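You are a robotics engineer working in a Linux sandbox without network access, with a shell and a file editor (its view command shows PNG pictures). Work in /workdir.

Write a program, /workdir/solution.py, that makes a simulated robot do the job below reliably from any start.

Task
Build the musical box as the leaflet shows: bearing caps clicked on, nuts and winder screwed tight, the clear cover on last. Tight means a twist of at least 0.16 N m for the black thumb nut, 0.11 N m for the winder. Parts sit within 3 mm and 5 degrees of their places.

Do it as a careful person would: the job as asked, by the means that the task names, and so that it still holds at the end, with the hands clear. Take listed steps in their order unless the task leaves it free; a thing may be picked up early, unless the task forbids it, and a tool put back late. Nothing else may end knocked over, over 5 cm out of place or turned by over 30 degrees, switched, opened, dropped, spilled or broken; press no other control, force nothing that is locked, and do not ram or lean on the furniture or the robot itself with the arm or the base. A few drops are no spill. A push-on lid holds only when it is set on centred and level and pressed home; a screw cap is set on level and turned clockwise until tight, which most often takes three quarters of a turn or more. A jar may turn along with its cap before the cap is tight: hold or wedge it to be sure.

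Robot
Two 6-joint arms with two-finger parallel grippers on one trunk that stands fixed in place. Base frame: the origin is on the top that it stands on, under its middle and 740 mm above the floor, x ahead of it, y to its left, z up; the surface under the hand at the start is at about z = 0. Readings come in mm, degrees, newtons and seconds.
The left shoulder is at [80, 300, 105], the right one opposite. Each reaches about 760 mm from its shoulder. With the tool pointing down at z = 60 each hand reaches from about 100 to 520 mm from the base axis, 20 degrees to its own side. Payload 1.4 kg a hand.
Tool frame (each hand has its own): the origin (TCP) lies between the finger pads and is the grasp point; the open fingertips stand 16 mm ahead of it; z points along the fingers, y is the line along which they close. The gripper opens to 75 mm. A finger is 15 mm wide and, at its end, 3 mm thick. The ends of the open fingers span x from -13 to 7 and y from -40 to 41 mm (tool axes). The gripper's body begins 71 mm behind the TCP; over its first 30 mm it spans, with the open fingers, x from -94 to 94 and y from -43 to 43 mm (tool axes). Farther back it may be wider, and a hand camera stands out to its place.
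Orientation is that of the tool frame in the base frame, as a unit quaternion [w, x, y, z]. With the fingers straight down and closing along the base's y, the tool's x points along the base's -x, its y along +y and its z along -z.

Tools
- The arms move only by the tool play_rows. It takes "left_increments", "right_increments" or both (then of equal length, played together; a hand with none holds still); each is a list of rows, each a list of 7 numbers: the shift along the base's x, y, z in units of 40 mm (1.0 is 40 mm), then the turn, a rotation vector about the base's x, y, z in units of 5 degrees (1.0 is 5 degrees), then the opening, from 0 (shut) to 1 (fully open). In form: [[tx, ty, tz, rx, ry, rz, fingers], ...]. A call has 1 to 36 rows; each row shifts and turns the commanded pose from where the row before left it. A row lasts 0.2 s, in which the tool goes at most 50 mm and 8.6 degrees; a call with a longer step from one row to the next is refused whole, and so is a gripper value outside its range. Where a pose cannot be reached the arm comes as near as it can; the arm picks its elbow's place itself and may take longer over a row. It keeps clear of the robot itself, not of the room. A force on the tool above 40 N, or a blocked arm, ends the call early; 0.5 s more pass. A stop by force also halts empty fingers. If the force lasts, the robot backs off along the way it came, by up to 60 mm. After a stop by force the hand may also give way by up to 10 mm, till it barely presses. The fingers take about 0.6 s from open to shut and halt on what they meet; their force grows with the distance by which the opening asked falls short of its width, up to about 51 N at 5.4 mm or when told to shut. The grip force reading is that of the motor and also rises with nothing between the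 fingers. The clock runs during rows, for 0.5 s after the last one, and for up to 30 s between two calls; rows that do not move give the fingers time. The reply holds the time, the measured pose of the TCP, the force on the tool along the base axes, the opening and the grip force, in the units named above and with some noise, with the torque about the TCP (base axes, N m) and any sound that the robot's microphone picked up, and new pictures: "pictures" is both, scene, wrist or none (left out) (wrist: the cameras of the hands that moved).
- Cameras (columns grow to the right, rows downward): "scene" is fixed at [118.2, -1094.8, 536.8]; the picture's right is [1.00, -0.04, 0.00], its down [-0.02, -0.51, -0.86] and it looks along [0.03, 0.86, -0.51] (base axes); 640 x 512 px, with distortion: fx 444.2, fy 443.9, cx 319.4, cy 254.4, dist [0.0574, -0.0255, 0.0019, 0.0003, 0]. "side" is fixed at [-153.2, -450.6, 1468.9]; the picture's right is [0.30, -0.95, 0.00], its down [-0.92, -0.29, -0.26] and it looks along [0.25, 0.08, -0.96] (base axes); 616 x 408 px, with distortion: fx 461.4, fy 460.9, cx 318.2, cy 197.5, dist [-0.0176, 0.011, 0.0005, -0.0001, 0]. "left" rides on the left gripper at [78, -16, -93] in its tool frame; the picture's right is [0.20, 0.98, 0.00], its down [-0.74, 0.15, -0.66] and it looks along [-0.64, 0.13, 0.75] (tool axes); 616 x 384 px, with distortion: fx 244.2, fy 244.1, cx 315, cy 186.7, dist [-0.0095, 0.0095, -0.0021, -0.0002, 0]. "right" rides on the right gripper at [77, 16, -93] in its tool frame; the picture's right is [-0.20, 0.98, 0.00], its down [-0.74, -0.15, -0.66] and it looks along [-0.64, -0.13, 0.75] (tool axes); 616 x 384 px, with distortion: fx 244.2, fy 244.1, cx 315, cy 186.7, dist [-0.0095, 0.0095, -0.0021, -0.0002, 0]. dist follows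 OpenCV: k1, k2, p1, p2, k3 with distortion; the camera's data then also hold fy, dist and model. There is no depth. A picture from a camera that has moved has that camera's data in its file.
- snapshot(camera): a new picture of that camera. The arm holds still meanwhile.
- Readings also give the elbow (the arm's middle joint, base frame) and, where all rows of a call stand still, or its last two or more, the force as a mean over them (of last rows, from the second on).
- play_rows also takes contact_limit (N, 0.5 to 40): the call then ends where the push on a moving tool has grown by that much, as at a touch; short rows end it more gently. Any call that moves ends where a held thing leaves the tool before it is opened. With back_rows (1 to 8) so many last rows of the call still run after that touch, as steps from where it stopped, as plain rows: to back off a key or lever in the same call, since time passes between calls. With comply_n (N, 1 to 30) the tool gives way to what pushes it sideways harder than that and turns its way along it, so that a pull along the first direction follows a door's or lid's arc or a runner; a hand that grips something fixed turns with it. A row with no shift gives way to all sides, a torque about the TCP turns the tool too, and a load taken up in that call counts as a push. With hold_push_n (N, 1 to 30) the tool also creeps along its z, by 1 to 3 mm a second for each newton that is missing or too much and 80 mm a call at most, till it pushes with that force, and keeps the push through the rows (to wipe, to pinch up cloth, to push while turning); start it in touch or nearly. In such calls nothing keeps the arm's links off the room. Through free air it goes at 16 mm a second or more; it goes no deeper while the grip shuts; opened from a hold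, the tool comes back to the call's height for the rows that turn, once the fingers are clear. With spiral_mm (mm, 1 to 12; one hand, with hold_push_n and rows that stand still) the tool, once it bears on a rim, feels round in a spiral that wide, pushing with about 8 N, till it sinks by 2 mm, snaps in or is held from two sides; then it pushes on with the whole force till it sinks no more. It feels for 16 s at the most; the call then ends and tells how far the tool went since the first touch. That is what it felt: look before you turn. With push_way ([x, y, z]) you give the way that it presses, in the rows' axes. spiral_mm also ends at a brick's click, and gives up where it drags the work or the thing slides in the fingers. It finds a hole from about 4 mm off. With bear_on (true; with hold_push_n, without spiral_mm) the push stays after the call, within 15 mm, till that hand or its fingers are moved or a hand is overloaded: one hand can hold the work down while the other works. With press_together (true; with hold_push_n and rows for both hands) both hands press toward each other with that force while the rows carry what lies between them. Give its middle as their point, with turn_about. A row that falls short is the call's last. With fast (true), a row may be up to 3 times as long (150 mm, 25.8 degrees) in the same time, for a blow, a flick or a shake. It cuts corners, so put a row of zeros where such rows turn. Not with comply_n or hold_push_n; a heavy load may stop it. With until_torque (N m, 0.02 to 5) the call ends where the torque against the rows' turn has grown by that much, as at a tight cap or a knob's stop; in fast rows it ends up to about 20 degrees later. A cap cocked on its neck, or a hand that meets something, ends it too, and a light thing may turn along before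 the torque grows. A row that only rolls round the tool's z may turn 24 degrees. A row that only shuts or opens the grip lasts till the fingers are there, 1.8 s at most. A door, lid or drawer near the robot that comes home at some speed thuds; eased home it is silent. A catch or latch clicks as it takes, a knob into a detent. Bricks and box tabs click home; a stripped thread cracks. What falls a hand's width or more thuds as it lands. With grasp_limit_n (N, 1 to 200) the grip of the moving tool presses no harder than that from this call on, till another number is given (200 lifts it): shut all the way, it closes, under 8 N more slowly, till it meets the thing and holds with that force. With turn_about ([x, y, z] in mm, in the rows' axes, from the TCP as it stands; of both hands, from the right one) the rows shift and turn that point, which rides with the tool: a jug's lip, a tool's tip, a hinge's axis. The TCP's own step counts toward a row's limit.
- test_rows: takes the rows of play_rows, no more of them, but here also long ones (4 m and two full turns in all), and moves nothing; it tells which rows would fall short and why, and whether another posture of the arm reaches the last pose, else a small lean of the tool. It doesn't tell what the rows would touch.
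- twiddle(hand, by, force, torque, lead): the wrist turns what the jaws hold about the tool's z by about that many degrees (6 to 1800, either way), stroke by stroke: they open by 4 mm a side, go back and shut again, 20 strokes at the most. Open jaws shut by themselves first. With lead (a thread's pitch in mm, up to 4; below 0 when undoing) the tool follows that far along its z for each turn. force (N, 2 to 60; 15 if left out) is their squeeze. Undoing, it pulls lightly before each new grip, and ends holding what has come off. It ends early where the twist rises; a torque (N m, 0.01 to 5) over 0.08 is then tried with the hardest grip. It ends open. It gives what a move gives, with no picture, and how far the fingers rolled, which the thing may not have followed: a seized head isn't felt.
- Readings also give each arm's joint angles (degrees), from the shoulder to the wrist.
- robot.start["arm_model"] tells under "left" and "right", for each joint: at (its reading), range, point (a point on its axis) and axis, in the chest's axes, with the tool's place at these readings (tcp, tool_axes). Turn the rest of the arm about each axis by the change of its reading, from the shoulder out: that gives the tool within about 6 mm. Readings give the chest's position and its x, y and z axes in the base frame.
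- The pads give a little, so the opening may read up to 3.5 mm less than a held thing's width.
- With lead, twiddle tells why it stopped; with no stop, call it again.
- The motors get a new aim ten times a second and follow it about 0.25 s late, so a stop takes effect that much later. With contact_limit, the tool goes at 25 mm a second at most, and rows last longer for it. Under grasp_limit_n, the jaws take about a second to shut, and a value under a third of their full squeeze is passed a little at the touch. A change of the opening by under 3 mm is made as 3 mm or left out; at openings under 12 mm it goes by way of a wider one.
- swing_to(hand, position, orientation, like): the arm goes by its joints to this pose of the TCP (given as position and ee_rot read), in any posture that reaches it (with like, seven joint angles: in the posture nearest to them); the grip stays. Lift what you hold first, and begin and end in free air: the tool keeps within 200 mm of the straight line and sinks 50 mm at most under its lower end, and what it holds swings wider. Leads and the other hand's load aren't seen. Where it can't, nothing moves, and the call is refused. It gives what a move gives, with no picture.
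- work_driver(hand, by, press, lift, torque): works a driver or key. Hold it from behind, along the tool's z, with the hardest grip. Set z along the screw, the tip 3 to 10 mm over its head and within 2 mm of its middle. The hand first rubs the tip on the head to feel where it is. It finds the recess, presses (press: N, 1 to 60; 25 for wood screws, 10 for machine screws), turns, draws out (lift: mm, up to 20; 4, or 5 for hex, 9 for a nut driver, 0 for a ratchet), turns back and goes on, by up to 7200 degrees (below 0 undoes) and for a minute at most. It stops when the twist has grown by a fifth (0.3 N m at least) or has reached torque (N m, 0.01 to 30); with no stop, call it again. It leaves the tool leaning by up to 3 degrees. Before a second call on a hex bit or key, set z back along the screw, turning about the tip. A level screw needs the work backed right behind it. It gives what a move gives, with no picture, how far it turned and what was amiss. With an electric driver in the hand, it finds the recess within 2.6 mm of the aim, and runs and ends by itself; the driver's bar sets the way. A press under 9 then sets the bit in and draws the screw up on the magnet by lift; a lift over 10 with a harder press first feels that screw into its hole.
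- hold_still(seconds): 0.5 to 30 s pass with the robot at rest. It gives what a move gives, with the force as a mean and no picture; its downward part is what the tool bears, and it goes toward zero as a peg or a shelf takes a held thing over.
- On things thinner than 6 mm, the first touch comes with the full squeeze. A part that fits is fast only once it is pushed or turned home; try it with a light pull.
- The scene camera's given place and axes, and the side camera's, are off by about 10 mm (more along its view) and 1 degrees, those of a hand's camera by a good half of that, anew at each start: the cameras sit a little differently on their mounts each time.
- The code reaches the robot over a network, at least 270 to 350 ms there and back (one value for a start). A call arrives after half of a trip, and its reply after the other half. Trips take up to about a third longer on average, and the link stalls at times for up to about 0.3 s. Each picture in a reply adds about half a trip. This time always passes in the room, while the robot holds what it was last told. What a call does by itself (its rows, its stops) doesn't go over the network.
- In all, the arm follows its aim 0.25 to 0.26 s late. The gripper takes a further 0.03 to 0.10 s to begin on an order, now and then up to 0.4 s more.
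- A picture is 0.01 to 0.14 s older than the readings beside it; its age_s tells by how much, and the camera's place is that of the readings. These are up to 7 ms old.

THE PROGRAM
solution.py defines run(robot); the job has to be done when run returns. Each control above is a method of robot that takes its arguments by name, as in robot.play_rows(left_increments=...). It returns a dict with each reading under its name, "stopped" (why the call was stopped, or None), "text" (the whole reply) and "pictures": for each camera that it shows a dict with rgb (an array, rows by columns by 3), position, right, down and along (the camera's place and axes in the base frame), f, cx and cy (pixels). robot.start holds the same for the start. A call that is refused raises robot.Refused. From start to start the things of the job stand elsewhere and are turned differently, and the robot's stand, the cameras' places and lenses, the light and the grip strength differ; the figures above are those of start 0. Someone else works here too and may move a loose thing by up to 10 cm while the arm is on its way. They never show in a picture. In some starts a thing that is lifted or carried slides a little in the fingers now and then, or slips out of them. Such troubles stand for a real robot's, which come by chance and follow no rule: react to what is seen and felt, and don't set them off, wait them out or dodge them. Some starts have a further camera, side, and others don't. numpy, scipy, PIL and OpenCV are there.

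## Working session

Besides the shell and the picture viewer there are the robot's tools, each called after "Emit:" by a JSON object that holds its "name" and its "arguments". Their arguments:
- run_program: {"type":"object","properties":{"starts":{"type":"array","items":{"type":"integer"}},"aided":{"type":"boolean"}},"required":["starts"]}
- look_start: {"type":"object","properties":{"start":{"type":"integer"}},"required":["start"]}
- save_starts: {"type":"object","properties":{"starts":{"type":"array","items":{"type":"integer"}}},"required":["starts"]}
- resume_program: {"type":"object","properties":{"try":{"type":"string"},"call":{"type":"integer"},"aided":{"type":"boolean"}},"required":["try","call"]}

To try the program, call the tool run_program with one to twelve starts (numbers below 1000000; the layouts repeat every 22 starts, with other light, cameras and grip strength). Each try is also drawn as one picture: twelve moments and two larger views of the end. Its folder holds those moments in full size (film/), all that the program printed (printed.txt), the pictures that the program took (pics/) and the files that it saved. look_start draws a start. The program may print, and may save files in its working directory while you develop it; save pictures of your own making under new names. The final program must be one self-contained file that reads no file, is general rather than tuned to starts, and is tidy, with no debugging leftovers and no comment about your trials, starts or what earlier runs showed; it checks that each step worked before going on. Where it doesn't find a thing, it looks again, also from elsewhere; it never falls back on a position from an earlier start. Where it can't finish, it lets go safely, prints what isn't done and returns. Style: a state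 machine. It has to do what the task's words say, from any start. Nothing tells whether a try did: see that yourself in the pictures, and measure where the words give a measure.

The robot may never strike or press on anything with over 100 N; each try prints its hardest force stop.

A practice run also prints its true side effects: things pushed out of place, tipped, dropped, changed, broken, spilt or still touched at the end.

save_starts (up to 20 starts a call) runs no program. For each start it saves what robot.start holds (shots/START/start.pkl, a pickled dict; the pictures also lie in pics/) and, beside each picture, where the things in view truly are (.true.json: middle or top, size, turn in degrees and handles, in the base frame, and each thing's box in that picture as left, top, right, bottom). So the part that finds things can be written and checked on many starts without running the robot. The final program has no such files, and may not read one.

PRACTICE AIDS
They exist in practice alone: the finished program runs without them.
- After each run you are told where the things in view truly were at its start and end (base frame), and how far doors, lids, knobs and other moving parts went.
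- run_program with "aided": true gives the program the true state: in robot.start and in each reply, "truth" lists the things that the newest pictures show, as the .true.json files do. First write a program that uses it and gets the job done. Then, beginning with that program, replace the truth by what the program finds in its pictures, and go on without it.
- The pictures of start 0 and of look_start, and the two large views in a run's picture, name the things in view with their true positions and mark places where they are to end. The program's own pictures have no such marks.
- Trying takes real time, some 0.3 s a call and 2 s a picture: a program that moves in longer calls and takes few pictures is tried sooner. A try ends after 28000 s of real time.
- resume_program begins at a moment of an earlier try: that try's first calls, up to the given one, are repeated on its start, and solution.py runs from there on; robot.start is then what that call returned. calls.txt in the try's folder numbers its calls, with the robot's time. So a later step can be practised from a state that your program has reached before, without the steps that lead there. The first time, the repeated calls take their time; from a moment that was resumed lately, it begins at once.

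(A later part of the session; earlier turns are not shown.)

```bash
cd /workdir && cat src/a_geom.py src/b_shape.py src/c_models.py
```

```text
import enum
import itertools
import math
import re

import cv2
import numpy as np
from scipy.spatial import ConvexHull
from scipy.spatial.transform import Rotation

# ---------------------------------------------------------------- geometry (mm, degrees)

X, Y, Z = np.eye(3)
DOWN = np.diag([-1.0, 1.0, -1.0])


def spin(vector):
    return Rotation.from_rotvec(np.asarray(vector, float), degrees=True).as_matrix()


def spin_of(R):
    return Rotation.from_matrix(R).as_rotvec(degrees=True)


def about(axis, angle):
    c, s = math.cos(math.radians(angle)), math.sin(math.radians(angle))
    i, j = (axis + 1) % 3, (axis + 2) % 3
    R = np.eye(3)
    R[i, i], R[i, j], R[j, i], R[j, j] = c, -s, s, c
    return R


def pose(R=None, p=(0, 0, 0)):
    T = np.eye(4)
    T[:3, 3] = p
    if R is not None:
        T[:3, :3] = R
    return T


def shift(x=0.0, y=0.0, z=0.0):
    return pose(None, (x, y, z))


def flat(x, y, z, yaw):
    return pose(about(2, yaw), (x, y, z))


def raised(T, height):
    return shift(z=height) @ T


def turn(axis, angle):
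    return pose(about(axis, angle))


def inv(T):
    return pose(T[:3, :3].T, -T[:3, :3].T @ T[:3, 3])


def apply(T, points):
    return np.asarray(points, float) @ T[:3, :3].T + T[:3, 3]


def lowest(T, points):
    points = apply(T, points)
    return points[np.argmin(points[:, 2])]


def twist(six):
    return pose(spin(six[3:]), six[:3])


def twist_of(T):
    return np.r_[T[:3, 3], spin_of(T[:3, :3])]


def adjoint(T):
    """Carries a small twist from the frame T into the frame that T is given in."""
    A = np.zeros((6, 6))
    A[:3, :3] = A[3:, 3:] = T[:3, :3]
    A[:3, 3:] = np.cross(T[:3, 3], T[:3, :3].T).T * math.pi / 180
    return A


def bearing(v):
    return math.degrees(math.atan2(v[1], v[0]))


def wrap(angle):
    return (angle + 180) % 360 - 180


def angle_between(a, b):
    return math.degrees(math.atan2(np.linalg.norm(np.cross(a, b)), np.dot(a, b)))


def apart(a, b):
    """How many mm and how many degrees two poses are apart."""
    return float(np.linalg.norm(b[:3, 3] - a[:3, 3])), float(np.linalg.norm(spin_of(b[:3, :3] @ a[:3, :3].T)))


def unit(v):
    return v / np.linalg.norm(v, axis=-1, keepdims=True)


def facing(yaw, pitch=0.0):
    """Tool axes: camera behind when looking along yaw, fingers leaning forward by pitch."""
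    return about(2, yaw) @ about(1, -pitch) @ DOWN


# ---------------------------------------------------------------- kinematics

JOINT_RANGE = np.array([[-148, 173], [-88, 118], [2, 175], [-88, 88], [2, 178], [-118, 118]], float)
COLUMN = np.array([60.0, -300.0, 105.0])
SHOULDER, UPPER_ARM, FOREARM, WRIST, HAND = 20.0, 264.0, (-60.0, 0.0, 245.0), 74.0, (-44.0, 0.0, -166.0)


def mirrored(T, side):
    """The left arm (side -1) is the mirror image of the right one (side 1)."""
    m = np.array([1.0, side, 1.0, 1.0])
    return T * np.outer(m, m)


def links(q, side):
    """The frames behind the six joints, and the tool's."""
    steps = [pose(about(2, q[0]), COLUMN), pose(about(1, q[1]), (SHOULDER, 0, 0)), pose(about(1, q[2]), (0, 0, UPPER_ARM)),
             pose(about(1, q[3] - 180), FOREARM), pose(about(0, 90 - q[4]), (0, 0, -WRIST)), pose(about(2, -q[5])),
             pose(DOWN, HAND)]
    frames, T = [], np.eye(4)
    for step in steps:
        T = T @ step
        frames.append(mirrored(T, side))
    return frames


def joints_for(T, side):
    """The joint angles that put the tool at T (one pose or an array of them); NaN where it is out of reach."""
    T = mirrored(T, side)
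    x, y, z = np.moveaxis(T[..., :3, :] @ (HAND[0], 0, HAND[2], 1) - COLUMN, -1, 0)
    q0 = np.arctan2(y, x)
    cos, sin = np.cos(q0)[..., None], np.sin(q0)[..., None]
    out, across = cos * T[..., 0, :] + sin * T[..., 1, :], cos * T[..., 1, :] - sin * T[..., 0, :]
    swing, roll = np.arcsin(np.clip(across[..., 2], -1, 1)), np.arctan2(across[..., 0], across[..., 1])
    pitch = np.arctan2(out[..., 2], -T[..., 2, 2])
    r, h = np.hypot(x, y) - SHOULDER - WRIST * np.sin(pitch), z + WRIST * np.cos(pitch)
    forearm = math.hypot(FOREARM[0], FOREARM[2])
    c = (r * r + h * h - UPPER_ARM ** 2 - forearm ** 2) / (2 * UPPER_ARM * forearm)
    bend = np.where(np.abs(c) < 1, np.arccos(np.clip(c, -1, 1)), np.nan)
    q1 = math.pi / 2 - np.arctan2(h, r) - np.arctan2(forearm * np.sin(bend), UPPER_ARM + forearm * c)
    q2 = bend + math.atan2(-FOREARM[0], FOREARM[2])
    return wrap(np.degrees(np.stack([q0, q1, q2, math.pi - q1 - q2 - pitch, math.pi / 2 - swing, roll], -1)))


def leeway(q):
    """Degrees that the joints have left to their nearest limit."""
    return np.nan_to_num(np.minimum(q - JOINT_RANGE[:, 0], JOINT_RANGE[:, 1] - q).min(-1), nan=-99.0)


# ---------------------------------------------------------------- solid models

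def box(x0, x1, y0, y1, z0, z1):
    return np.array([[x, y, z] for x in (x0, x1) for y in (y0, y1) for z in (z0, z1)], float)


def slab(half_x, half_y, z0, z1):
    return box(-half_x, half_x, -half_y, half_y, z0, z1)


def lathe(profile, x=0.0, y=0.0):
    """Corners of a convex body turned about z; profile holds (radius, z) pairs."""
    a = np.arange(24) * math.pi / 12
    return np.vstack([np.c_[x + 1.004 * r * np.cos(a), y + 1.004 * r * np.sin(a), 0 * a + z] for r, z in profile])


def rod(radius, z0, z1, x=0.0, y=0.0):
    return lathe([(radius, z0), (radius, z1)], x, y)


def prism(outline, y0, y1):
    """Corners of an outline in the x-z plane, drawn out along y."""
    return np.array([[x, y, z] for x, z in outline for y in (y0, y1)], float)


class Shape:
    """A union of convex solids, each with a colour, and points strewn along its edges.

    holes are (x, y, z, radius) of round openings in faces that look up; glass is one more solid, which doesn't show."""

    def __init__(self, solids, holes=(), step=1.5, glass=None):
        self.solids = [np.asarray(corners, float) for _, corners in solids]
        self.colours, self.holes = [colour for colour, _ in solids], holes
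        planes, self.first, edges = [], [], []
        for k, v in enumerate(self.solids + ([] if glass is None else [glass])):
            hull = ConvexHull(v)
            eq = hull.equations
            self.first.append(len(planes))
            planes += list(eq[np.unique(np.round(eq, 4) + 0.0, axis=0, return_index=True)[1]])
            for i, (corners, neighbours) in enumerate(zip(hull.simplices, hull.neighbors)):
                for c, j in enumerate(neighbours):
                    cos = eq[i, :3] @ eq[j, :3]
                    if j > i and cos < 0.99999 and v is not glass:
                        edges.append((v[corners[c - 1]], v[corners[c - 2]], eq[i, :3], eq[j, :3], cos < 0.93, k))
        for k, (x, y, z, radius) in enumerate(holes):
            v = lathe([(radius, z)], x, y)[::2]
            edges += [(v[i - 1], v[i], Z, Z, True, len(solids) + k) for i in range(len(v))]
        rows = []
        for a, b, n1, n2, crease, k in edges:
            length = np.linalg.norm(b - a)
            count = max(1, round(length / max(step, length / 30)))
            weight = min(1.0, length / count / step)
            rows += [np.r_[a + (b - a) * (i + 0.5) / count, (b - a) / length, n1, n2, crease, weight, k] for i in range(count)]
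        rows = np.array(rows)
        self.points, self.tangents, self.normals = rows[:, 0:3], rows[:, 3:6], (rows[:, 6:9], rows[:, 9:12])
        self.crease, self.weights, self.owner = rows[:, 12] > 0, rows[:, 13], rows[:, 14].astype(int)
        self.colours = np.array(self.colours + [""] * len(holes))
        self.planes = np.array(planes, np.float32)
        self.corners = np.vstack(self.solids)
        self.bounds = np.array([self.corners.min(0), self.corners.max(0)])
        self.centre = self.bounds.mean(0)
        self.radius = float(np.linalg.norm(self.corners - self.centre, axis=1).max())
        probes = np.vstack([self.corners, self.points])
        self.probes = probes[np.unique(np.round(probes / 2.5), axis=0, return_index=True)[1]]

    def joined(self, other, T):
        """The union with another shape that is placed at T."""
        solids = [*zip(self.colours, self.solids), *zip(other.colours, (apply(T, solid) for solid in other.solids))]
        return Shape(solids, [*self.holes, *((*apply(T, hole[:3]), hole[3]) for hole in other.holes)])

    def distances(self, points):
        """A lower bound of each point's distance from each solid, negative inside it."""
        return np.maximum.reduceat(np.float32(points) @ self.planes[:, :3].T + self.planes[:, 3], self.first, axis=1)

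    def distance(self, points):
        return self.distances(points).min(1)

    def depths(self, origins, rays, slack=0.0, glass=False):
        """After how many of its lengths each ray meets each solid, shrunk by slack; inf where it misses."""
        outside = np.float32(origins) @ self.planes[:, :3].T + (self.planes[:, 3] + np.float32(slack))
        nearing = -np.float32(rays) @ self.planes[:, :3].T
        nearing[np.abs(nearing) < 1e-6] = 1e-6
        t = outside / nearing
        enter = np.maximum(0, np.maximum.reduceat(np.where(nearing > 0, t, 0), self.first, axis=1))
        leave = np.minimum.reduceat(np.where(nearing > 0, np.inf, t), self.first, axis=1)
        return np.where(enter < leave, enter, np.inf)[:, :None if glass else len(self.solids)]

    def hides(self, points, eye, slack):
        """Which of the points the shape, shrunk by slack, hides from the eye."""
        return self.depths(eye, points - eye, slack).min(1) < 1

    def edges_from(self, eye):
        """The edge points that face the eye, and which of them lie on a solid's outline."""
        front = [((eye - self.points) * n).sum(1) > 0 for n in self.normals]
        outline = front[0] != front[1]
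        index = np.nonzero(outline | (front[0] & self.crease))[0]
        return index, outline[index]


# ---------------------------------------------------------------- the gripper

FINGER = {"a": (7.2, -0.5, 13.6), "b": (7.3, 2.5, 14.7), "c": (-4.4, 0.1, 14.9), "d": (-17.2, 0.1, 0.8), "e": (-47.6, 2.2, -32.8),
          "f": (6.7, 3.3, -55.0), "g": (7.3, 7.15, -12.4), "h": (7.1, 22.85, -49.8)}
FINGER_END = np.array([FINGER[k] for k in "abcdg"] + [(-4.4, 2.4, 14.9), (-17.2, 2.6, 0.8), (7.1, 0.6, -12.4), (-28, 0.9, -11.5),
                                                      (5.5, 0, 16.7), (5.5, 2.5, 16.7), (-3, 0, 16.7), (-3, 2.4, 16.7)])
FINGER_ROOT = np.array([FINGER[k] for k in "efgh"] + [(7.1, 0.6, -12.4), (-28, 0.9, -11.5), (-28, 3, -11.5), (-50, 14, -50),
                                                      (8, 25, -62), (8, 3, -62), (-70, 3, -62), (-70, 18, -62)])
FINGER_SHAPES = {s: Shape([("", FINGER_END * (1, s, 1)), ("", FINGER_ROOT * (1, s, 1))], step=5) for s in (1, -1)}
PALM = Shape([("", np.vstack([box(-94, -60, -45, 45, -100, -47), box(-60, 17, -48, 48, -100, -61)]))], step=8)
CAMERA = Shape([("", prism([(17, -75), (17, -133), (76, -133), (101, -100), (93, -80)], -40, 40))], step=8)
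PAD, FULL_GAP, FINGER_ROOM = np.array([1.0, 0.0, 10.0]), 75.0, 7.0


def fingertips(gap):
    return np.vstack([FINGER_END * (1, s, 1) + (0, s * gap / 2, 0) for s in (1, -1)])


def hand_at(T, gap):
    """The two fingers, the palm and the camera, each with its pose, when the tool is at T."""
    return [(FINGER_SHAPES[s], T @ shift(y=s * gap / 2)) for s in (1, -1)] + [(PALM, T), (CAMERA, T)]


def way_out(T):
    """The steepest direction in which open fingers at T can leave what lies between them."""
    return unit(Z - T[:3, 1] * T[2, 1])


class FingerLines:
    """The fingers' outlines as their camera sees them when they are wide open."""

    def __init__(self, gap):
        rows = []
        for s in (1, -1):
            for line in ("ab", "ac", "cd", "de", "bg", "gh"):
                a, b = (np.array(FINGER[k]) * (1, s, 1) + (0, s * gap / 2, 0) for k in line)
                length = np.linalg.norm(b - a)
                outward = (1, 0, 1) if line == "ab" else (0, s if line[0] in "bg" else -s, 0)
                count = max(3, int(length / 1.2))
                rows += [np.r_[a + (b - a) * (i + 0.8) / (count + 0.6), (b - a) / length, outward] for i in range(count)]
        rows = np.array(rows)
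        self.points, self.tangents, self.normals = rows[:, :3], rows[:, 3:6], (rows[:, 6:], rows[:, 6:])
        self.weights, self.owner, self.colours = np.ones(len(rows)), np.zeros(len(rows), int), np.array([""])
        self.centre, self.radius = np.zeros(3), -10.0

    def edges_from(self, eye):
        return np.arange(len(self.points)), np.ones(len(self.points), bool)


# ---------------------------------------------------------------- the kit

def pin(radius, z0, z1, place, point):
    return "", lathe([(radius, z0), (radius, z1 - 1.5 * point), (radius - point, z1)], *place)


def axle(radius, x0, x1):
    return rod(radius, x0, x1)[:, [2, 0, 1]]


PLATE_TOP, BLOCK_TOP, STUD_TOP, ARBOR_TOP, POST_TOP, SLOT = 33.9, 52.3, 73.0, 65.1, 64.0, 55.3
STUDS, POSTS = [(-36.25, 27.12), (-36.25, -37.27)], [(22.2, 61.93), (22.2, -68.09)]
ARBOR, BRAKE_PIN, WHEEL_PIN = (-24.25, 90.5), (-22.16, -92.75), (21.26, -92.8)

BASE = Shape([("walnut", slab(75, 130, 2.4, 21.6)),
              ("brass", np.vstack([slab(61.5, 117, 21.6, 29.5), slab(58.5, 114, 21.6, PLATE_TOP)])),
              ("", box(-48.4, -22.3, -55.2, 45.1, PLATE_TOP, BLOCK_TOP)),
              *[pin(2.5, BLOCK_TOP, STUD_TOP, stud, 1.2) for stud in STUDS], pin(3, PLATE_TOP, ARBOR_TOP, ARBOR, 1.2),
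              ("", rod(5.1, PLATE_TOP, 35.9, *BRAKE_PIN)), pin(1.5, 35.9, 63.4, BRAKE_PIN, 0.8), pin(1.5, PLATE_TOP, 55.2, WHEEL_PIN, 0.8),
              *[("", box(x - 8.6, x + 8.6, y - 4, y + 4, PLATE_TOP, SLOT)) for x, y in POSTS],
              *[("", prism([(x + s * u, z) for u, z in ((3.5, SLOT), (8.6, SLOT), (8.6, POST_TOP), (6.85, POST_TOP), (3.5, 60.4))], y - 4, y + 4))
                for x, y in POSTS for s in (1, -1)]])
CYLINDER = Shape([("brass", axle(13.9, -53.9, 49.4)), ("black", axle(17.1, 52.6, 58.7)), ("", axle(4.2, -60, -53.9)),
                  ("steel", axle(2.55, -69.8, -60)), ("steel", axle(2.55, 49.4, 69.8))])
CAP = Shape([("steel", slab(13.5, 5, 12.1, 17.7)), ("steel", box(9.4, 13.5, -5, 5, 0, 12.1)), ("steel", box(-13.5, -9.4, -5, 5, 0, 12.1)),
             ("steel", rod(2.85, 17.7, 21.2))], step=1)
COMB = Shape([("steel", box(-26.8, -3.4, -50, 50, 0, 6)), ("steel", box(-3.4, 27.5, -49.4, 49.4, 4.4, 5.9))],
             [(-15, y, 6, 3.0) for y in (32.1, -32.1)])
BAR = Shape([("copper", slab(8.7, 46, 0, 4))], [(0, y, 4, 3.15) for y in (32.1, -32.1)])
NUT = Shape([("black", rod(6, 0, 4.2)), ("black", rod(11.7, 4.2, 12.8))], [(0, 0, 12.8, 2.6)], step=1)
BARREL = Shape([("", rod(20.7, 0, 3)), ("blue", rod(18.25, 3, 20.7))], [(0, 0, 20.7, 3.35)])
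WING = [(0, 15), (7.8, 15), (15.3, 18.9), (15.8, 25.1), (13, 28.8), (9, 28.7), (0, 25.9)]
WINDER = Shape([("steel", rod(5.8, 0, 15))] + [("steel", prism([(s * x, z) for x, z in WING], -1.5, 1.5)) for s in (1, -1)], step=1)
BRAKE = Shape([("brass", rod(7.5, 0, 2.7)), ("brass", rod(4.5, 2.7, 24)), ("red", slab(15.8, 1.15, 11.3, 23.8))], [(0, 0, 24, 1.6)], step=1)
WHEEL = Shape([("white", rod(16.3, 0, 3.2)), ("white", rod(5.8, 3.2, 18))], [(0, 0, 18, 2.0)], step=1)
COVER = Shape([*[("wire", box(61.7 * s, 65.3 * s, -120, 120, z, z + 2)) for s in (1, -1) for z in (0, 77.5)],
               *[("wire", box(-65.3, 65.3, 116.4 * s, 120 * s, z, z + 2)) for s in (1, -1) for z in (0, 77.5)],
               *[("wire", box(62 * s, 65.3 * s, 116.7 * t, 120 * t, 0, 79.5)) for s in (1, -1) for t in (1, -1)],
               ("", rod(7.5, 79.5, 88.6)), ("white", rod(11.3, 88.6, 99))], step=3, glass=slab(65, 120, 0, 79.5))
COMB_REST = Shape([("pine", slab(50.3, 45, 0, 3)), *[("pine", box(-50.3, 50.3, 14 * s, 22 * s, 3, 14)) for s in (1, -1)]], step=3)
CYLINDER_REST = Shape([("pine", slab(50.5, 22.6, 0, 3)),
                       *[("pine", box(35.7 * s, 45 * s, 12.6 * t, 20.5 * t, 3, 12.5)) for s in (1, -1) for t in (1, -1)]], step=3)
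LEAFLET, LEAFLET_WALL = (Shape([("steel", prism([(0, 0), (4, 0), (160, 263), (156, 265)], -half, half))], step=8,
                               glass=prism([(0, 0), (193, 0), (156, 265)], -half, half)) for half in (210, 520))


def pinch(yaw, pitch, floor, x=0.0, y=0.0):
    """The tool with its pads over (x, y) and the lowest corner of its fingers at the height floor."""
    R = facing(yaw, pitch)
    return pose(R, (x - R[0] @ PAD, y - R[1] @ PAD, floor - (FINGER_END @ R[2]).min()))


class Grip:
    """A way to hold a part: the tool in the part's frame; fitting tells if the part may be set in its place like this.

    width is what the fingers close on, span what they have to pass on their way down."""

    def __init__(self, tool, width, cost=0.0, fitting=True, span=None):
        self.tool, self.width, self.cost, self.fitting, self.span = tool, width, cost, fitting, span or width

    @property
    def opening(self):
        return min(FULL_GAP, self.span + 2 * FINGER_ROOM)


class Kind:
    """A kind of part. twins are the turns that leave it looking the same, rests the ways in which it may be put on the table,
    each with the leans about its x at which it may be let go, and falls the other ways in which it may come to lie.

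    grips suit its rests; pinches (middle, direction, width) are all the places where two fingers can hold it;
    presses are poses in which the fingertips bear on it."""

    def __init__(self, shape, twins, rests, falls, grips, pinches, presses=()):
        self.shape, self.twins, self.rests, self.grips, self.pinches, self.presses = shape, np.array(twins), rests, grips, pinches, presses
        self.lies = [rest for rest, _ in rests] + [raised(T, -lowest(T, shape.corners)[2]) for T in falls]
        for grip in grips:
            near = apply(inv(grip.tool), shape.probes)
            near = near[(np.abs(near[:, 0]) < 12) & (near[:, 2] < 28)]
            grip.span = max(grip.width, 2 * np.abs(near[:, 1]).max()) if shape is not COVER else grip.width


def upright_grips(width, floor, yaws, pitches, fitting, place=(0, 0), cost=0.0):
    return [Grip(pinch(yaw, pitch, floor, *place), width, cost + abs(pitch) / 15, abs(pitch) <= fitting) for yaw in yaws for pitch in pitches]


def lying_cap_grips():
    """Across the whole cap, or else along one of its legs."""
    across = [Grip(inv(CAP_LYING) @ pinch(yaw, pitch, 1.5, 0, 1), 27, abs(pitch) / 20, False)
              for yaw in (90, -90) for pitch in (0, 15, 28, 44, -15, -28)]
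    return across + [Grip(inv(CAP_LYING) @ turn(2, yaw) @ pinch(0, pitch, 1.5, -12.5 if pitch > 0 else 12.5, 1.65 * side), 17.7, 8, False)
                     for yaw, side in ((0, 1), (180, -1)) for pitch in (0, 20, 30, 40, -15, -28)]


def all_round(height, width):
    return [((0, 0, height), about(2, yaw)[:, 1], width) for yaw in range(0, 180, 15)]


ROUND, HALF, OVER = [turn(2, a) for a in range(0, 360, 15)], [turn(2, 0), turn(2, 180)], turn(0, 180)
STANDING, LEANS = [(np.eye(4), [0])], (0, 10, 20, 30, 40, -12, -25)
CAP_LYING = shift(z=5) @ turn(0, 90) @ shift(z=-10.5)
WINDER_LYING = shift(z=5.8) @ turn(0, 106) @ shift(z=-14.5)
KINDS = {
    "cylinder": Kind(CYLINDER, [turn(0, a) for a in range(0, 360, 10)], [(shift(z=15.2) @ turn(1, -1.7), [0])], [],
                     upright_grips(28, -10, (0, 180), (0, 10, 20, -12), 20), [((x, 0, 0), Y, 28) for x in (0, -30, 28)]),
    "cap": Kind(CAP, HALF, [(np.eye(4), [0, -8, 8, -16, 16]), (CAP_LYING, [0])], [turn(1, 90), turn(1, 162)],
                upright_grips(27, 7, (90,), (0, 15), 15, (0, 2.5)) + upright_grips(27, 5, (90,), (28, -15), 0) + lying_cap_grips(),
                [((0, 0, 10), X, 27), ((0, 0, 15), Y, 10), ((11.5, 0, 9), Y, 10), ((12.5, 0, 8.85), Z, 17.7), ((11.45, 0, 2), X, 4.1)],
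                upright_grips(0, 17.7, (90,), (0, 10, 20), 0, (0, 3.5))),
    "comb": Kind(COMB, [np.eye(4)], STANDING, [OVER], upright_grips(54.3, 0.4, (90, -90), (0, 8, -8, 18), 8, (0.35, 0)),
                 [((0.35, y, 4.5), X, 54.3) for y in (0, 32, -32)] + [((-19, y, 3), Z, 6) for y in (0, 44, -44)],
                 upright_grips(0, 6, (0, 20, -20, 180), (0, 10, 20), 0, (-17, 0))),
    "bar": Kind(BAR, HALF, STANDING, [turn(1, 90)],
                upright_grips(17.4, -1.8, (90,), (0, 8, -8, 18), 8) + upright_grips(17.4, 0.3, (90,), (0, 8, -8), 8, cost=1),
                [((0, y, 2), X, 17.4) for y in (0, 20, 36)] + [((0, y, 2), Z, 4) for y in (0, 22, 41)],
                upright_grips(0, 4, (0, 20, -20), (0, 10, 20), 0)),
    "nut": Kind(NUT, ROUND, STANDING, [turn(0, 90), OVER], upright_grips(22.5, 3.5, (0,), LEANS, 12),
                [((0, 0, 8.5), Y, 22.5), ((0, 0, 6.4), Z, 12.8)]),
    "barrel": Kind(BARREL, ROUND, STANDING, [turn(0, 98), OVER], upright_grips(36, 7, (0,), LEANS, 12),
                   [((0, 0, 13), Y, 36), ((0, 0, 1.5), Y, 41.4), ((8, 0, 10.35), Z, 20.7)]),
    "winder": Kind(WINDER, HALF, STANDING, [WINDER_LYING], upright_grips(31.6, 13, (90,), (0, 15, -15), 15),
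                   all_round(7, 11.6) + [((0, 0, 22), X, 31.6)]),
    "brake": Kind(BRAKE, HALF, STANDING, [turn(0, 97), OVER], upright_grips(9, 9, (0,), LEANS, 12),
                  all_round(1.35, 15) + [((0, 0, 13), Y, 9), ((0, 0, 17.5), X, 31.6), ((0, 0, 12), Z, 24)]),
    "wheel": Kind(WHEEL, ROUND, STANDING, [turn(0, 125), OVER], upright_grips(11.6, 5.5, (0,), LEANS, 12),
                  [((0, 0, 12), Y, 11.6), ((0, 0, 1.6), Y, 32.6), ((0, 0, 9), Z, 18)]),
    "cover": Kind(COVER, HALF, STANDING, [], upright_grips(22, 85, range(0, 180, 15), (0, 10, 20, 30), 30), all_round(93, 22)),
}


class Thread:
    """How a part is screwed on: the pitch, the turn after which it feels the same to the fingers, and the twist to reach."""

    def __init__(self, pitch, period, torque):
        self.pitch, self.period, self.torque = pitch, period, torque


class Step:
    """A step of the leaflet. seat is the part's place on the base; from the height entry on, the base guides it;
    drop is how far above its seat the hand may have to leave it, over the height at which it is brought there.

    axis is the one that the part may turn about in its seat; beside is how far along y from the seat it goes in best."""

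    def __init__(self, name, seat, entry, drop=0.0, over=None, axis=None, beside=0.0, clicks=False, thread=None):
        self.name, self.seat, self.entry, self.drop, self.clicks, self.thread = name, seat, entry, drop, clicks, thread
        self.over, self.axis, self.beside = over or entry + 15, axis, beside
        self.seats = [seat @ turn(2, yaw) for yaw in range(0, 180 if name == "winder" else 1, 10)]

    def misfit(self, T):
        """How far a pose on the base is beside the seat, above it, and turned from it."""
        off = inv(self.seat) @ T
        angle = (min(apart(twin, off)[1] for twin in KINDS[self.name].twins) if self.axis is None
                 else angle_between(off[:3, :3] @ self.axis, self.axis))
        return np.array([np.linalg.norm(off[:2, 3]), abs(off[2, 3]), angle])


STEPS = [Step("cylinder", flat(22.2, -4.0, 57.9, 90), 10, over=28, axis=X, beside=1.3),
         *[Step("cap", shift(*post, 51.9), 12.1, 3, beside=beside, clicks=True) for post, beside in zip(POSTS, (0.5, 0))],
         Step("comb", shift(-21.5, -5.07, BLOCK_TOP), 20.7, 16),
         Step("bar", shift(-36.25, -5.07, 58.3), 14.7, 3),
         *[Step("nut", shift(*stud, 62.3), 10.7, 5.7, axis=Z, thread=Thread(0.8, 45, 0.24)) for stud in STUDS],
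         Step("barrel", shift(*ARBOR, PLATE_TOP), 31.2, axis=Z),
         Step("winder", shift(*ARBOR, 55), 10.1, 5, axis=Z, thread=Thread(1.0, 180, 0.17)),
         Step("brake", flat(*BRAKE_PIN, 35.9, 90), 27.5, axis=Z),
         Step("wheel", shift(*WHEEL_PIN, PLATE_TOP), 21.3, axis=Z),
         Step("cover", shift(z=21.6), 12.3, over=80)]
```

```bash
cd /workdir && cat src/d_vision.py src/e_belief.py
```

```text
# ---------------------------------------------------------------- pictures

COLOURS = ["table", "black", "steel", "white", "brass", "walnut", "blue", "red", "copper", "pine", "wire"]


def ramp(value, low, high):
    return np.clip((value - low) / (high - low), 0, 1)


def channel_of(colour):
    return 8 + COLOURS.index(colour)


class Picture:
    """One picture of a hand's camera, with its edge and colour maps."""

    def __init__(self, data, arm):
        self.arm, self.joints, self.gap, self.load = arm, arm.joints, arm.gap, arm.load
        self.rgb = np.asarray(data["rgb"])
        self.height, self.width = self.rgb.shape[:2]
        self.K = np.array([[data["f"], 0, data["cx"]], [0, data.get("fy", data["f"]), data["cy"]], [0, 0, 1]], float)
        self.dist = np.array(data.get("dist", np.zeros(5)), float)
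        smooth = cv2.GaussianBlur(np.float32(self.rgb / 255) ** 0.75 * 255, (0, 0), 0.7)
        gx, gy = cv2.Scharr(smooth, cv2.CV_32F, 1, 0), cv2.Scharr(smooth, cv2.CV_32F, 0, 1)
        self.slopes = [np.int16(np.rint(g)) for g in (gx, gy)]
        self.grain = 0.5 + 2.0 * float(np.percentile(np.linalg.norm(gx[::4, ::4] / 32, axis=2), 30))
        self.pyramid = [np.dstack([np.int8(np.rint(127 * maps)) for maps in (self.edge_maps(gx / 32, gy / 32), self.colour_maps())])]
        self.colour = self.pyramid[0][..., 8:]

    def colour_maps(self):
        """How much each pixel looks like each material; the green table sets the white balance."""
        log = np.log(cv2.GaussianBlur(np.float32(self.rgb), (0, 0), 0.8) + 8)
        red, blue = log[..., 0] - log[..., 1], log[..., 2] - log[..., 1]
        green = (red < -0.09) & (red > -0.4) & (blue < 0) & (blue > -0.3) & (log[..., 1] > 3.7)
        r0, b0, l0 = (float(np.median(v[green])) for v in (red, blue, log[..., 1])) if green.mean() > 0.02 else (-0.2, -0.11, 4.7)
        red, blue, light = red - r0, blue - b0, log[..., 1] - l0
        thing = np.maximum(ramp(red / -r0, 0.3, 0.65), ramp(np.abs(blue), 0.15, 0.25))
        grey = thing * ramp(-red, -0.38, -0.3) * ramp(blue, -0.12, -0.02) * ramp(-blue, -0.35, -0.25)
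        warm = ramp(red, 0.12, 0.22)
        maps = {"table": (1 - thing) * ramp(light, -1.3, -0.9),
                "black": grey * ramp(-light, 0.3, 0.55),
                "steel": grey * ramp(light, -0.75, -0.45),
                "white": grey * ramp(light, 0.2, 0.42),
                "brass": warm * ramp(-blue - 1.2 * (red - 0.2), 0.08, 0.22),
                "walnut": ramp(red, 0.32, 0.45) * ramp(blue + 0.7 * red, -0.05, 0.08),
                "blue": ramp(blue, 0.25, 0.4),
                "red": ramp(red + blue, 0.35, 0.6) * ramp(red, 0.65, 0.85),
                "copper": ramp(red, 0.5, 0.62) * ramp(-blue, 0.15, 0.3),
                "pine": warm * ramp(-blue, 0.03, 0.1) * ramp(blue, -0.6, -0.42) * ramp(-red, -0.58, -0.48)}
        broad = cv2.morphologyEx(cv2.blur(maps["brass"], (3, 3)), cv2.MORPH_OPEN, np.ones((15, 15), np.uint8))
        maps["wire"] = np.maximum(0, maps["brass"] - 1.5 * cv2.dilate(broad, np.ones((7, 7), np.uint8)))
        return np.stack([maps[name] for name in COLOURS], -1)

    def edge_maps(self, gx, gy):
        """Edges by their direction, in 8 channels."""
        xx, yy, xy = (np.einsum("ijk,ijk->ij", a, b) for a, b in ((gx, gx), (gy, gy), (gx, gy)))
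        total = xx + yy + 1e-6
        strength = total / (total + (3 * self.grain) ** 2)
        c, s = (xx - yy) / total, 2 * xy / total
        along = [np.maximum(0, c * math.cos(k * math.pi / 4) + s * math.sin(k * math.pi / 4)) for k in range(8)]
        edges = np.stack([strength * a * a * a for a in along], -1)
        return cv2.GaussianBlur(edges - cv2.blur(edges, (21, 21)), (0, 0), 0.8)

    def read(self, uv, channel, level=0):
        """The edge and colour maps at some pixels, blurred over 2 ** level pixels."""
        while len(self.pyramid) <= level:
            self.pyramid.append(np.float16(cv2.pyrDown(np.float32(self.pyramid[-1]))))
        maps, at = self.pyramid[level], np.rint(uv / 2 ** level).astype(int)
        return np.float32(maps[np.clip(at[..., 1], 0, len(maps) - 1), np.clip(at[..., 0], 0, maps.shape[1] - 1), channel]) / 127

    def silhouette(self, shape, T, whole=False):
        """1 for the pixels that a shape's solids cover, or else its whole hull; the shape is at T in the camera's frame."""
        image = np.zeros((self.height, self.width), np.uint8)
        for points in [shape.probes] if whole else [np.vstack([solid, shape.points[shape.owner == k]]) for k, solid in enumerate(shape.solids)]:
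            points = apply(T, points)
            if (points[:, 2] > 5).sum() > 2:
                cv2.fillConvexPoly(image, cv2.convexHull(np.int32(self.pixels(points[points[:, 2] > 5]) * 8)), 1, shift=3)
        return image

    def pixels(self, points):
        """Where points in the camera's frame show."""
        depth = np.maximum(points[..., 2], 1.0)
        x, y = np.clip(points[..., 0] / depth, -2, 2), np.clip(points[..., 1] / depth, -2, 2)
        k1, k2, p1, p2, k3 = self.dist
        r = x * x + y * y
        gain = 1 + r * (k1 + r * (k2 + r * k3))
        return np.stack([self.K[0, 0] * (x * gain + 2 * p1 * x * y + p2 * (r + 2 * x * x)) + self.K[0, 2],
                         self.K[1, 1] * (y * gain + p1 * (r + 2 * y * y) + 2 * p2 * x * y) + self.K[1, 2]], -1)

    def rays(self, uv):
        flat_rays = cv2.undistortPoints(np.asarray(uv, float).reshape(-1, 1, 2), self.K, self.dist).reshape(-1, 2)
        return np.c_[flat_rays, np.ones(len(flat_rays))]

    def inside(self, uv, border=4):
        return (uv.min(-1) > border) & (uv[..., 0] < self.width - 1 - border) & (uv[..., 1] < self.height - 1 - border)

    def edges_near(self, uv, normals, reach):
        """Places (pixels along the normals) and strengths of the edges near some points."""
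        t = np.arange(-reach - 2, reach + 2.01)
        at = np.float32(uv[:, None] + t[None, :, None] * normals[:, None])
        gx, gy = (cv2.remap(g, at[..., 0], at[..., 1], cv2.INTER_LINEAR) / 32 for g in self.slopes)
        nx, ny = normals[:, 0, None, None], normals[:, 1, None, None]
        g = np.linalg.norm(gx * nx + gy * ny, axis=2)
        across = np.linalg.norm(gy * nx - gx * ny, axis=2)[:, 1:-1]
        a, b, c = g[:, :-2], g[:, 1:-1], g[:, 2:]
        peak = (b > a) & (b >= c) & (b > self.grain) & (across < 0.7 * b + 0.5 * self.grain)
        place = t[1:-1] + 0.5 * (a - c) / np.minimum(a - 2 * b + c, -1e-6)
        strength = b * b / (b * b + (2.5 * self.grain) ** 2) * np.minimum(b / 8, 1) ** 0.5
        return np.where(peak, place, 0), np.where(peak, strength, 0)


class Outline:
    """The edge points of a shape that a picture shows, with the shape at T in the camera's frame.

    others are the (shape, pose in the camera's frame) pairs that may stand in the way."""

    def __init__(self, picture, shape, T, others, most=2000):
        index, outer = shape.edges_from(inv(T)[:3, 3])
        whole = shape.weights[index].sum()
        skip = 1 + len(index) // most
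        index, outer = index[::skip], outer[::skip]
        P = apply(T, shape.points[index])
        keep = (P[:, 2] > 15) & picture.inside(picture.pixels(P))
        for blocker, place, slack in [(shape, T, 0.2)] + [(s, p, -1.0) for s, p in others]:
            centre = apply(place, blocker.centre)
            along = P @ centre / (P * P).sum(1)
            near = keep & (np.linalg.norm(P * np.clip(along, 0, 1)[:, None] - centre, axis=1) < blocker.radius + 2)
            if near.any():
                back = inv(place)
                keep[near] = ~blocker.hides(apply(back, P[near]), back[:3, 3], slack)
        self.picture, self.index, self.outer, P = picture, index[keep], outer[keep], P[keep]
        self.points, self.colours = shape.points[self.index], shape.colours[shape.owner[self.index]]
        self.uv = picture.pixels(P)
        self.slope = np.stack([(picture.pixels(P + 0.01 * axis) - self.uv) / 0.01 for axis in T[:3, :3].T], -1)
        tangent = np.einsum("nij,nj->ni", self.slope, shape.tangents[self.index])
        scale = np.linalg.norm(tangent, axis=1) + 1e-9
        self.normals = tangent[:, ::-1] * (-1, 1) / scale[:, None]
        outward = np.einsum("nij,nj->ni", self.slope, shape.normals[0][self.index] + shape.normals[1][self.index])
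        self.normals *= np.where((outward * self.normals).sum(1) < 0, -1, 1)[:, None]
        self.weights = shape.weights[self.index] * np.minimum(1, scale / 1.5) * np.where(self.outer, 1, 0.6)
        self.share = skip * shape.weights[self.index].sum() / max(whole, 1e-9)

    def jacobian(self):
        """Pixels that each point moves along its normal for a twist of the shape."""
        g = np.einsum("ni,nij->nj", self.normals, self.slope)
        return np.c_[g, np.cross(self.points, g) * math.pi / 180]

    def scores(self, T, twists, level):
        """How well the edges and colours fit, blurred over 2 ** level pixels, with the shape at T and moved by each of some twists."""
        read, reach = self.picture.read, self.normals * max(2.0, 1.5 * 2 ** level)
        uv = self.picture.pixels(self.points @ np.swapaxes(T[:3, :3] @ spin(twists[:, 3:]), 1, 2) + apply(T, twists[:, :3])[:, None])
        direction = np.rint(np.arctan2(self.normals[:, 1], self.normals[:, 0]) / (math.pi / 8)).astype(int) % 8
        channel = np.array([channel_of(c) if c else 0 for c in self.colours])
        contrast = (read(uv - reach, channel, level) - read(uv + reach, channel, level)) * (self.outer & (channel > 0))
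        return (read(uv, direction, level) * 1.5 ** level + 0.6 * contrast) @ self.weights / self.weights.sum()


def search(shape, spread, *views):
    """The twist within spread (a covariance) at which the shape's edges and colours fit best.

    Each view is a picture, the shape's pose in its camera's frame, and what may stand in the way."""
    random = np.random.default_rng(0)
    best, cloud, stiffness = np.zeros(6), spread, np.linalg.inv(spread + 1e-4 * np.eye(6))
    for _ in range(9):
        outlines = [(Outline(picture, shape, T @ twist(best), others, 400 // len(views)), T) for picture, T, others in views]
        outlines = [(seen, T) for seen, T in outlines if len(seen.index) >= 8]
        if not outlines:
            break
        A = np.vstack([seen.jacobian() for seen, _ in outlines])
        wobble = math.sqrt(np.mean(((A @ cloud) * A).sum(1)))
        if wobble < 0.9:
            break
        level = int(np.clip(math.log2(wobble / 1.6), 0, 4))
        values, vectors = np.linalg.eigh(cloud)
        tries = best + random.standard_normal((500, 6)) * np.sqrt(np.maximum(values, 0)) @ vectors.T
        score = np.mean([seen.scores(T, tries, level) for seen, T in outlines], 0) - 0.003 * ((tries @ stiffness) * tries).sum(1)
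        top = tries[np.argsort(-score)[:30]]
        rank = 1 / np.arange(2, 32)
        best = rank @ top / rank.sum()
        cloud = 0.8 * np.cov(top.T) + 0.15 * cloud
    return best


class Fit:
    """A shape's pose settled on a picture's edges, beginning at T @ twist(begin).

    spread is the covariance about T that was known before."""

    def __init__(self, picture, shape, T, spread, others, begin=np.zeros(6)):
        stiffness = np.linalg.inv(spread + 1e-4 * np.eye(6))
        self.picture, self.shape, self.others = picture, shape, others
        self.move, self.support, self.share, self.surprise = np.array(begin, float), 0.0, 0.0, 0.0
        self.information, self.pull = np.zeros((6, 6)), np.zeros(6)
        for reach, blur in ((4, 1.8), (3, 1.1), (2, 0.7)):
            self.T = T @ twist(self.move)
            seen = Outline(picture, shape, self.T, others)
            if len(seen.index) < 8:
                return
            A = np.c_[seen.jacobian(), seen.outer]
            places, strengths = picture.edges_near(seen.uv, seen.normals, reach)
            step = np.zeros(7)
            for _ in range(4):
                vote = strengths * np.exp(-0.5 * ((places - (A @ step)[:, None]) / blur) ** 2)
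                votes = vote.sum(1)
                found = votes / (votes + 0.15)
                weighted = A.T * (seen.weights * found / (0.5 + blur * blur))
                H, g = weighted @ A, weighted @ ((vote * places).sum(1) / (votes + 1e-9))
                H[6, 6] += 1 / 0.25 ** 2
                prior = np.zeros((7, 7))
                prior[:6, :6] = stiffness
                step = np.linalg.solve(H + prior, g - np.r_[stiffness @ self.move, 0])
            self.information = H[:6, :6] - np.outer(H[:6, 6], H[6, :6]) / H[6, 6]
            self.pull = g[:6] - H[:6, 6] * g[6] / H[6, 6] + self.information @ self.move
            self.move = self.move + step[:6]
        self.T, self.share = T @ twist(self.move), seen.share
        self.support = float(seen.weights @ found / seen.weights.sum())
        self.surprise = math.sqrt(self.move @ stiffness @ self.move)

    def merit(self, on_table=False):
        """How well the fit explains the picture, 0 to 1."""
        if self.share < 0.15 or self.support < 0.15:
            return 0.0
        inside, ends, table = likeness(self.picture, self.shape, self.T, self.others)
        doubt = math.exp(-max(0.0, self.surprise - 3) / 3) * (min(1.0, table / 0.12) if on_table else 1)
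        return self.support * inside * ends * min(1.0, 0.5 + self.share) * doubt

    def softened(self, error):
        """The fit's information and pull, allowing for an error (a covariance) that its edges don't tell of."""
        soften = np.linalg.inv(np.eye(6) + self.information @ error)
        return soften @ self.information, soften @ self.pull


def settle(shape, spread, error, *views):
    """The twist within spread that suits several views best, each of which may be off by error; and each view's own fit there."""
    move, stiffness = search(shape, spread, *views), np.linalg.inv(spread)
    for share in (0.3, 0.1, 0):
        fits = [Fit(picture, shape, T @ twist(move), share * spread + error, others) for picture, T, others in views]
        information, pull = (sum(terms) for terms in zip(*(fit.softened(error) for fit in fits)))
        move = move + np.linalg.solve(information + stiffness, pull - stiffness @ move)
    return move, fits


def depths_along(rays, shape, T, glass=False):
    """How deep in the picture some rays from the camera meet each solid of a shape that is at T in its frame."""
    return shape.depths(inv(T)[:3, 3], rays @ T[:3, :3], 0, glass)


def likeness(picture, shape, T, others, only=COLOURS):
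    """How far the shape at T covers its own colours (or only some), how far these end at its outline,
    and how much table shows round it."""
    own = picture.silhouette(shape, T)
    near, far = (cv2.dilate(own, np.ones((size, size), np.uint8)) for size in (3, 11))
    inner, ring = (at[::1 + len(at) // 600] for at in (np.argwhere(own), np.argwhere(far > near)))
    if len(inner) < 10:
        return 0.0, 0.0, 0.0
    at = np.vstack([inner, ring])
    rays, colours = picture.rays(at[:, ::-1]), picture.colour[at[:, 0], at[:, 1]] / 127
    depths = depths_along(rays, shape, T)
    in_front = np.min([depths_along(rays, *other).min(1) for other in others], 0)
    channels = np.array([COLOURS.index(c) if c in only else 0 for c in shape.colours])
    shown = np.where(depths.min(1) < in_front + 1, channels[depths.argmin(1)], 0)[:len(inner)]
    if (shown > 0).sum() < 10:
        return 0.0, 0.0, 0.0
    inside = float(colours[np.nonzero(shown)[0], shown[shown > 0]].mean())
    ring = colours[len(inner):][np.isinf(in_front[len(inner):])]
    if len(ring) < 10:
        return inside, 1.0, 0.0
    return inside, 1 - float(ring[:, np.unique(channels[channels > 0])].max(1).mean()), float(ring[:, 0].mean())


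# ---------------------------------------------------------------- what is believed: a Kalman filter over the arms' errors and the things' poses

def variance(*sigmas):
    return np.diag(np.square(np.array(sigmas, float)))


class Body:
    """A thing with its pose: in the base frame, or in the tool's frame while an arm holds it.

    slot and scale are where the filter keeps the pose's error, and how much larger than its model the thing looks.
    seat is its pose on the base once it is set there; last is where it was when it was lost."""

    def __init__(self, name, shape, slot, scale):
        self.name, self.shape, self.slot, self.scale = name, shape, slot, scale
        self.T = self.holder = self.seat = self.last = None

    def own(self, spread):
        """A spread along the base's axes, or about the pads of the arm that holds the body, in the body's own frame."""
        turned = adjoint(inv(self.T) @ shift(*(PAD if self.holder else self.T[:3, 3])))
        return turned @ spread @ turned.T


class Belief:
    """Each arm has errors of its joints' zeros, a sag, errors of its camera's mount and of its own stand,
    and a rest that holds near one posture only."""

    JOINTS, MOUNT, LOCAL, STAND = slice(0, 9), slice(9, 15), slice(15, 21), slice(21, 27)
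    ARM_SPREAD = variance(0.8, 1.0, 1.2, 2.5, 2.0, 3.0, 0.5, 0.5, 0.5, 7, 5, 7, 0.4, 0.4, 0.4,
                          0.6, 0.6, 0.6, 0.2, 0.2, 0.2, 9, 5, 5, 0.7, 0.8, 0.1)

    def __init__(self):
        self.x, self.P = np.zeros(0), np.zeros((0, 0))
        self.bodies, self.base = [], None

    def allot(self, spread):
        slot = slice(len(self.x), len(self.x) + len(spread))
        self.x, self.P = np.pad(self.x, (0, len(spread))), np.pad(self.P, (0, len(spread)))
        self.P[slot, slot] = spread
        return slot

    def add(self, name, shape):
        self.bodies.append(Body(name, shape, self.allot(np.zeros((6, 6))), self.allot(variance(0.25 / shape.radius))))
        return self.bodies[-1]

    def put(self, body, T, spread, holder=None):
        """Forgets what was known of a body's pose."""
        body.T, body.holder, body.seat = T, holder, None
        self.P[body.slot], self.P[:, body.slot] = 0, 0
        self.loosen(body, spread)

    def loosen(self, body, spread):
        self.P[body.slot, body.slot] += body.own(spread)

    def lose(self, body):
        """The body's place is no longer known."""
        if body.T is not None:
            body.last = apply(self.where(body), body.shape.centre)
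        body.T = body.holder = body.seat = None

    def placed(self, but=None):
        """The bodies whose places are known."""
        return [body for body in self.bodies if body is not but and body.T is not None and (body.seat is None or self.base.T is not None)]

    def seat(self, body, seat):
        """The body now sits on the base, at this pose in the base's frame."""
        self.put(body, self.base.T @ seat, np.zeros((6, 6)))
        body.seat = seat

    def merge(self, body):
        """The body now counts as a piece of the base."""
        self.base.shape = self.base.shape.joined(body.shape, body.seat)
        self.bodies.remove(body)

    def doubt(self, arm):
        """Allows that an arm is farther off in its posture than is usual."""
        local = self.part(arm, self.LOCAL)
        self.P[local, local] += variance(3, 3, 3, 1, 1, 1)

    def part(self, arm, which):
        return slice(arm.slot.start + which.start, arm.slot.start + which.stop)

    @staticmethod
    def joint_errors(q):
        """How each joint's error follows from the zeros and the sag in the posture q."""
        frames = links(q, 1)
        out = about(2, q[0])[:, 0]
        ahead = [(apply(frames[-1], (-30, 0, -100)) - frames[i][:3, 3]) @ out for i in (1, 2, 3)]
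        return np.c_[np.eye(6), np.pad(np.diag(ahead) / 400, ((1, 2), (0, 0)))]

    def true_joints(self, arm, q):
        return q + self.joint_errors(q) @ self.x[arm.slot][self.JOINTS]

    def stand(self, arm):
        return arm.foot @ twist(self.x[arm.slot][self.STAND]) @ inv(arm.foot)

    def tool(self, arm, q):
        """Where the tool truly is when the joints read q."""
        return self.stand(arm) @ links(self.true_joints(arm, q), arm.side)[-1] @ twist(self.x[arm.slot][self.LOCAL])

    def reading_for(self, arm, T):
        """The joint readings at which the tool truly is at T."""
        true = joints_for(inv(self.stand(arm)) @ T @ inv(twist(self.x[arm.slot][self.LOCAL])), arm.side)
        q = true
        for _ in range(2):
            q = q + true - self.true_joints(arm, q)
        return q

    def rough_readings(self, arm, T):
        """The same for an array of poses, to half a degree."""
        return joints_for(inv(self.stand(arm)) @ T, arm.side) - self.x[arm.slot][:6]

    def mount(self, arm):
        return twist(self.x[arm.slot][self.MOUNT]) @ arm.mount

    def camera(self, picture):
        return self.tool(picture.arm, picture.joints) @ self.mount(picture.arm)

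    def where(self, body):
        if body.seat is not None:
            return self.base.T @ body.seat
        return body.T if body.holder is None else self.tool(body.holder, body.holder.joints) @ body.T

    def travel(self, arm, q):
        """The arm is now in the posture q: the farther it went, the less of the local error holds."""
        kept = math.exp(-np.abs((q - arm.believed_at) * (1, 1, 1, 0.7, 0.7, 0.4)).max() / 30)
        local = self.part(arm, self.LOCAL)
        self.x[local] *= kept
        self.P[local] *= kept
        self.P[:, local] *= kept
        self.P[local, local] += (1 - kept * kept) * self.ARM_SPREAD[self.LOCAL, self.LOCAL]
        arm.believed_at = q

    def drift(self, arm, q, T):
        """How the errors of an arm in the posture q move a frame T that is thought to ride with its tool."""
        H = np.zeros((6, len(self.x)))
        frames = links(self.true_joints(arm, q), arm.side)
        axes = np.array([f[:3, a] * s for f, a, s in zip(frames, (2, 1, 1, 1, 0, 2), (arm.side, 1, 1, 1, -arm.side, -arm.side))])
        screws = np.c_[np.cross([f[:3, 3] for f in frames[:6]], axes) * math.pi / 180, axes].T
        H[:, self.part(arm, self.STAND)] = adjoint(inv(T) @ arm.foot)
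        H[:, self.part(arm, self.JOINTS)] = adjoint(inv(T) @ self.stand(arm)) @ screws @ self.joint_errors(q)
        H[:, self.part(arm, self.LOCAL)] = adjoint(inv(T) @ self.tool(arm, q))
        return H

    def expect(self, picture, body):
        """A body's pose as the camera should see it, and how that depends on the state."""
        arm = picture.arm
        if body.holder is arm:
            in_tool, H = body.T, np.zeros((6, len(self.x)))
        else:
            T = self.where(body)
            in_tool, H = inv(self.tool(arm, picture.joints)) @ T, -self.drift(arm, picture.joints, T)
            if body.holder is not None:
                H += self.drift(body.holder, body.holder.joints, T)
        seen = inv(self.mount(arm)) @ in_tool
        ray = inv(seen)[:3, 3] - body.shape.centre
        H[:, self.part(arm, self.MOUNT)] = -adjoint(inv(in_tool))
        H[:, body.slot], H[:3, body.scale.start] = np.eye(6), ray
        return seen @ shift(*ray * self.x[body.scale]), H

    def blockers(self, picture, but=None):
        """All that may hide something in the picture, placed in the camera's frame."""
        arm = picture.arm
        from_tool, from_world = inv(self.mount(arm)), inv(self.camera(picture))
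        found = hand_at(from_tool, picture.gap)[:3]
        found += [(body.shape, from_tool @ body.T if body.holder is arm else from_world @ self.where(body)) for body in self.placed(but)]
        for holder in {body.holder for body in self.bodies} - {None, arm}:
            found += hand_at(from_world @ holder.tool, holder.gap)
        return found

    def unexplained(self, picture):
        """The pixels that show nothing known."""
        return np.max([picture.silhouette(*blocker) for blocker in self.blockers(picture)], 0) == 0

    def measure(self, picture, body, pinned=None, spread=None):
        """Fits a body to a picture near where it is expected.

        pinned tells to how many mm its line of sight is known; spread takes the place of what the filter knows."""
        self.travel(picture.arm, picture.joints)
        T, H = self.expect(picture, body)
        spread = H @ self.P @ H.T if spread is None else body.own(spread)
        if pinned:
            across = np.linalg.svd([inv(T)[:3, 3] - body.shape.centre])[2][1:] @ adjoint(shift(*-body.shape.centre))[:3]
            spread -= spread @ across.T @ np.linalg.solve(across @ spread @ across.T + pinned ** 2 * np.eye(2), across @ spread)
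        others = self.blockers(picture, body)
        fit = Fit(picture, body.shape, T, spread, others, search(body.shape, spread, (picture, T, others)))
        fit.H = H
        return fit

    def update(self, H, information, pull):
        PH = self.P @ H.T
        gain = PH @ np.linalg.inv(np.eye(len(H)) + information @ H @ PH)
        self.x += gain @ pull
        self.P -= gain @ information @ PH.T
        self.P = (self.P + self.P.T) / 2
        for body in self.bodies:
            if body.T is not None:
                body.T = body.T @ twist(self.x[body.slot])
            self.x[body.slot] = 0

    def learn(self, fit):
        """Takes a fit in, allowing for the models' own errors."""
        sight = inv(fit.T)[:3, 3]
        rough = variance(0.12, 0.12, 0.12, 0.08, 0.08, 0.08)
        rough[:3, :3] += np.outer(sight, sight) * 0.003 ** 2
        self.update(fit.H, *fit.softened(rough))

    def feel(self, arm, point, height, sigma=0.35):
        """Takes in that a point of the tool, or of its load if it has one, touches something that high."""
        H = self.drift(arm, arm.joints, shift(*point))[2:3]
        if arm.load is not None:
            H[:, arm.load.slot] = adjoint(inv(shift(*point)) @ self.where(arm.load))[2]
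        self.update(H, np.eye(1) / sigma ** 2, np.array([height - point[2]]) / sigma ** 2)

    def see_fingers(self, picture):
        """Finds how the camera sits on its mount from where the open fingers show."""
        lines = FingerLines(picture.gap)
        T, H = inv(self.mount(picture.arm)), np.zeros((6, len(self.x)))
        H[:, self.part(picture.arm, self.MOUNT)] = -np.eye(6)
        spread = H @ self.P @ H.T
        fits = [Fit(picture, lines, T, spread, (), search(lines, spread * wider, (picture, T, ()))) for wider in (1, 1.5, 2.5)]
        fit = max(fits, key=lambda f: f.support)
        fit.H = H
        if fit.support > 0.6:
            self.learn(fit)
        return fit.support > 0.6
```

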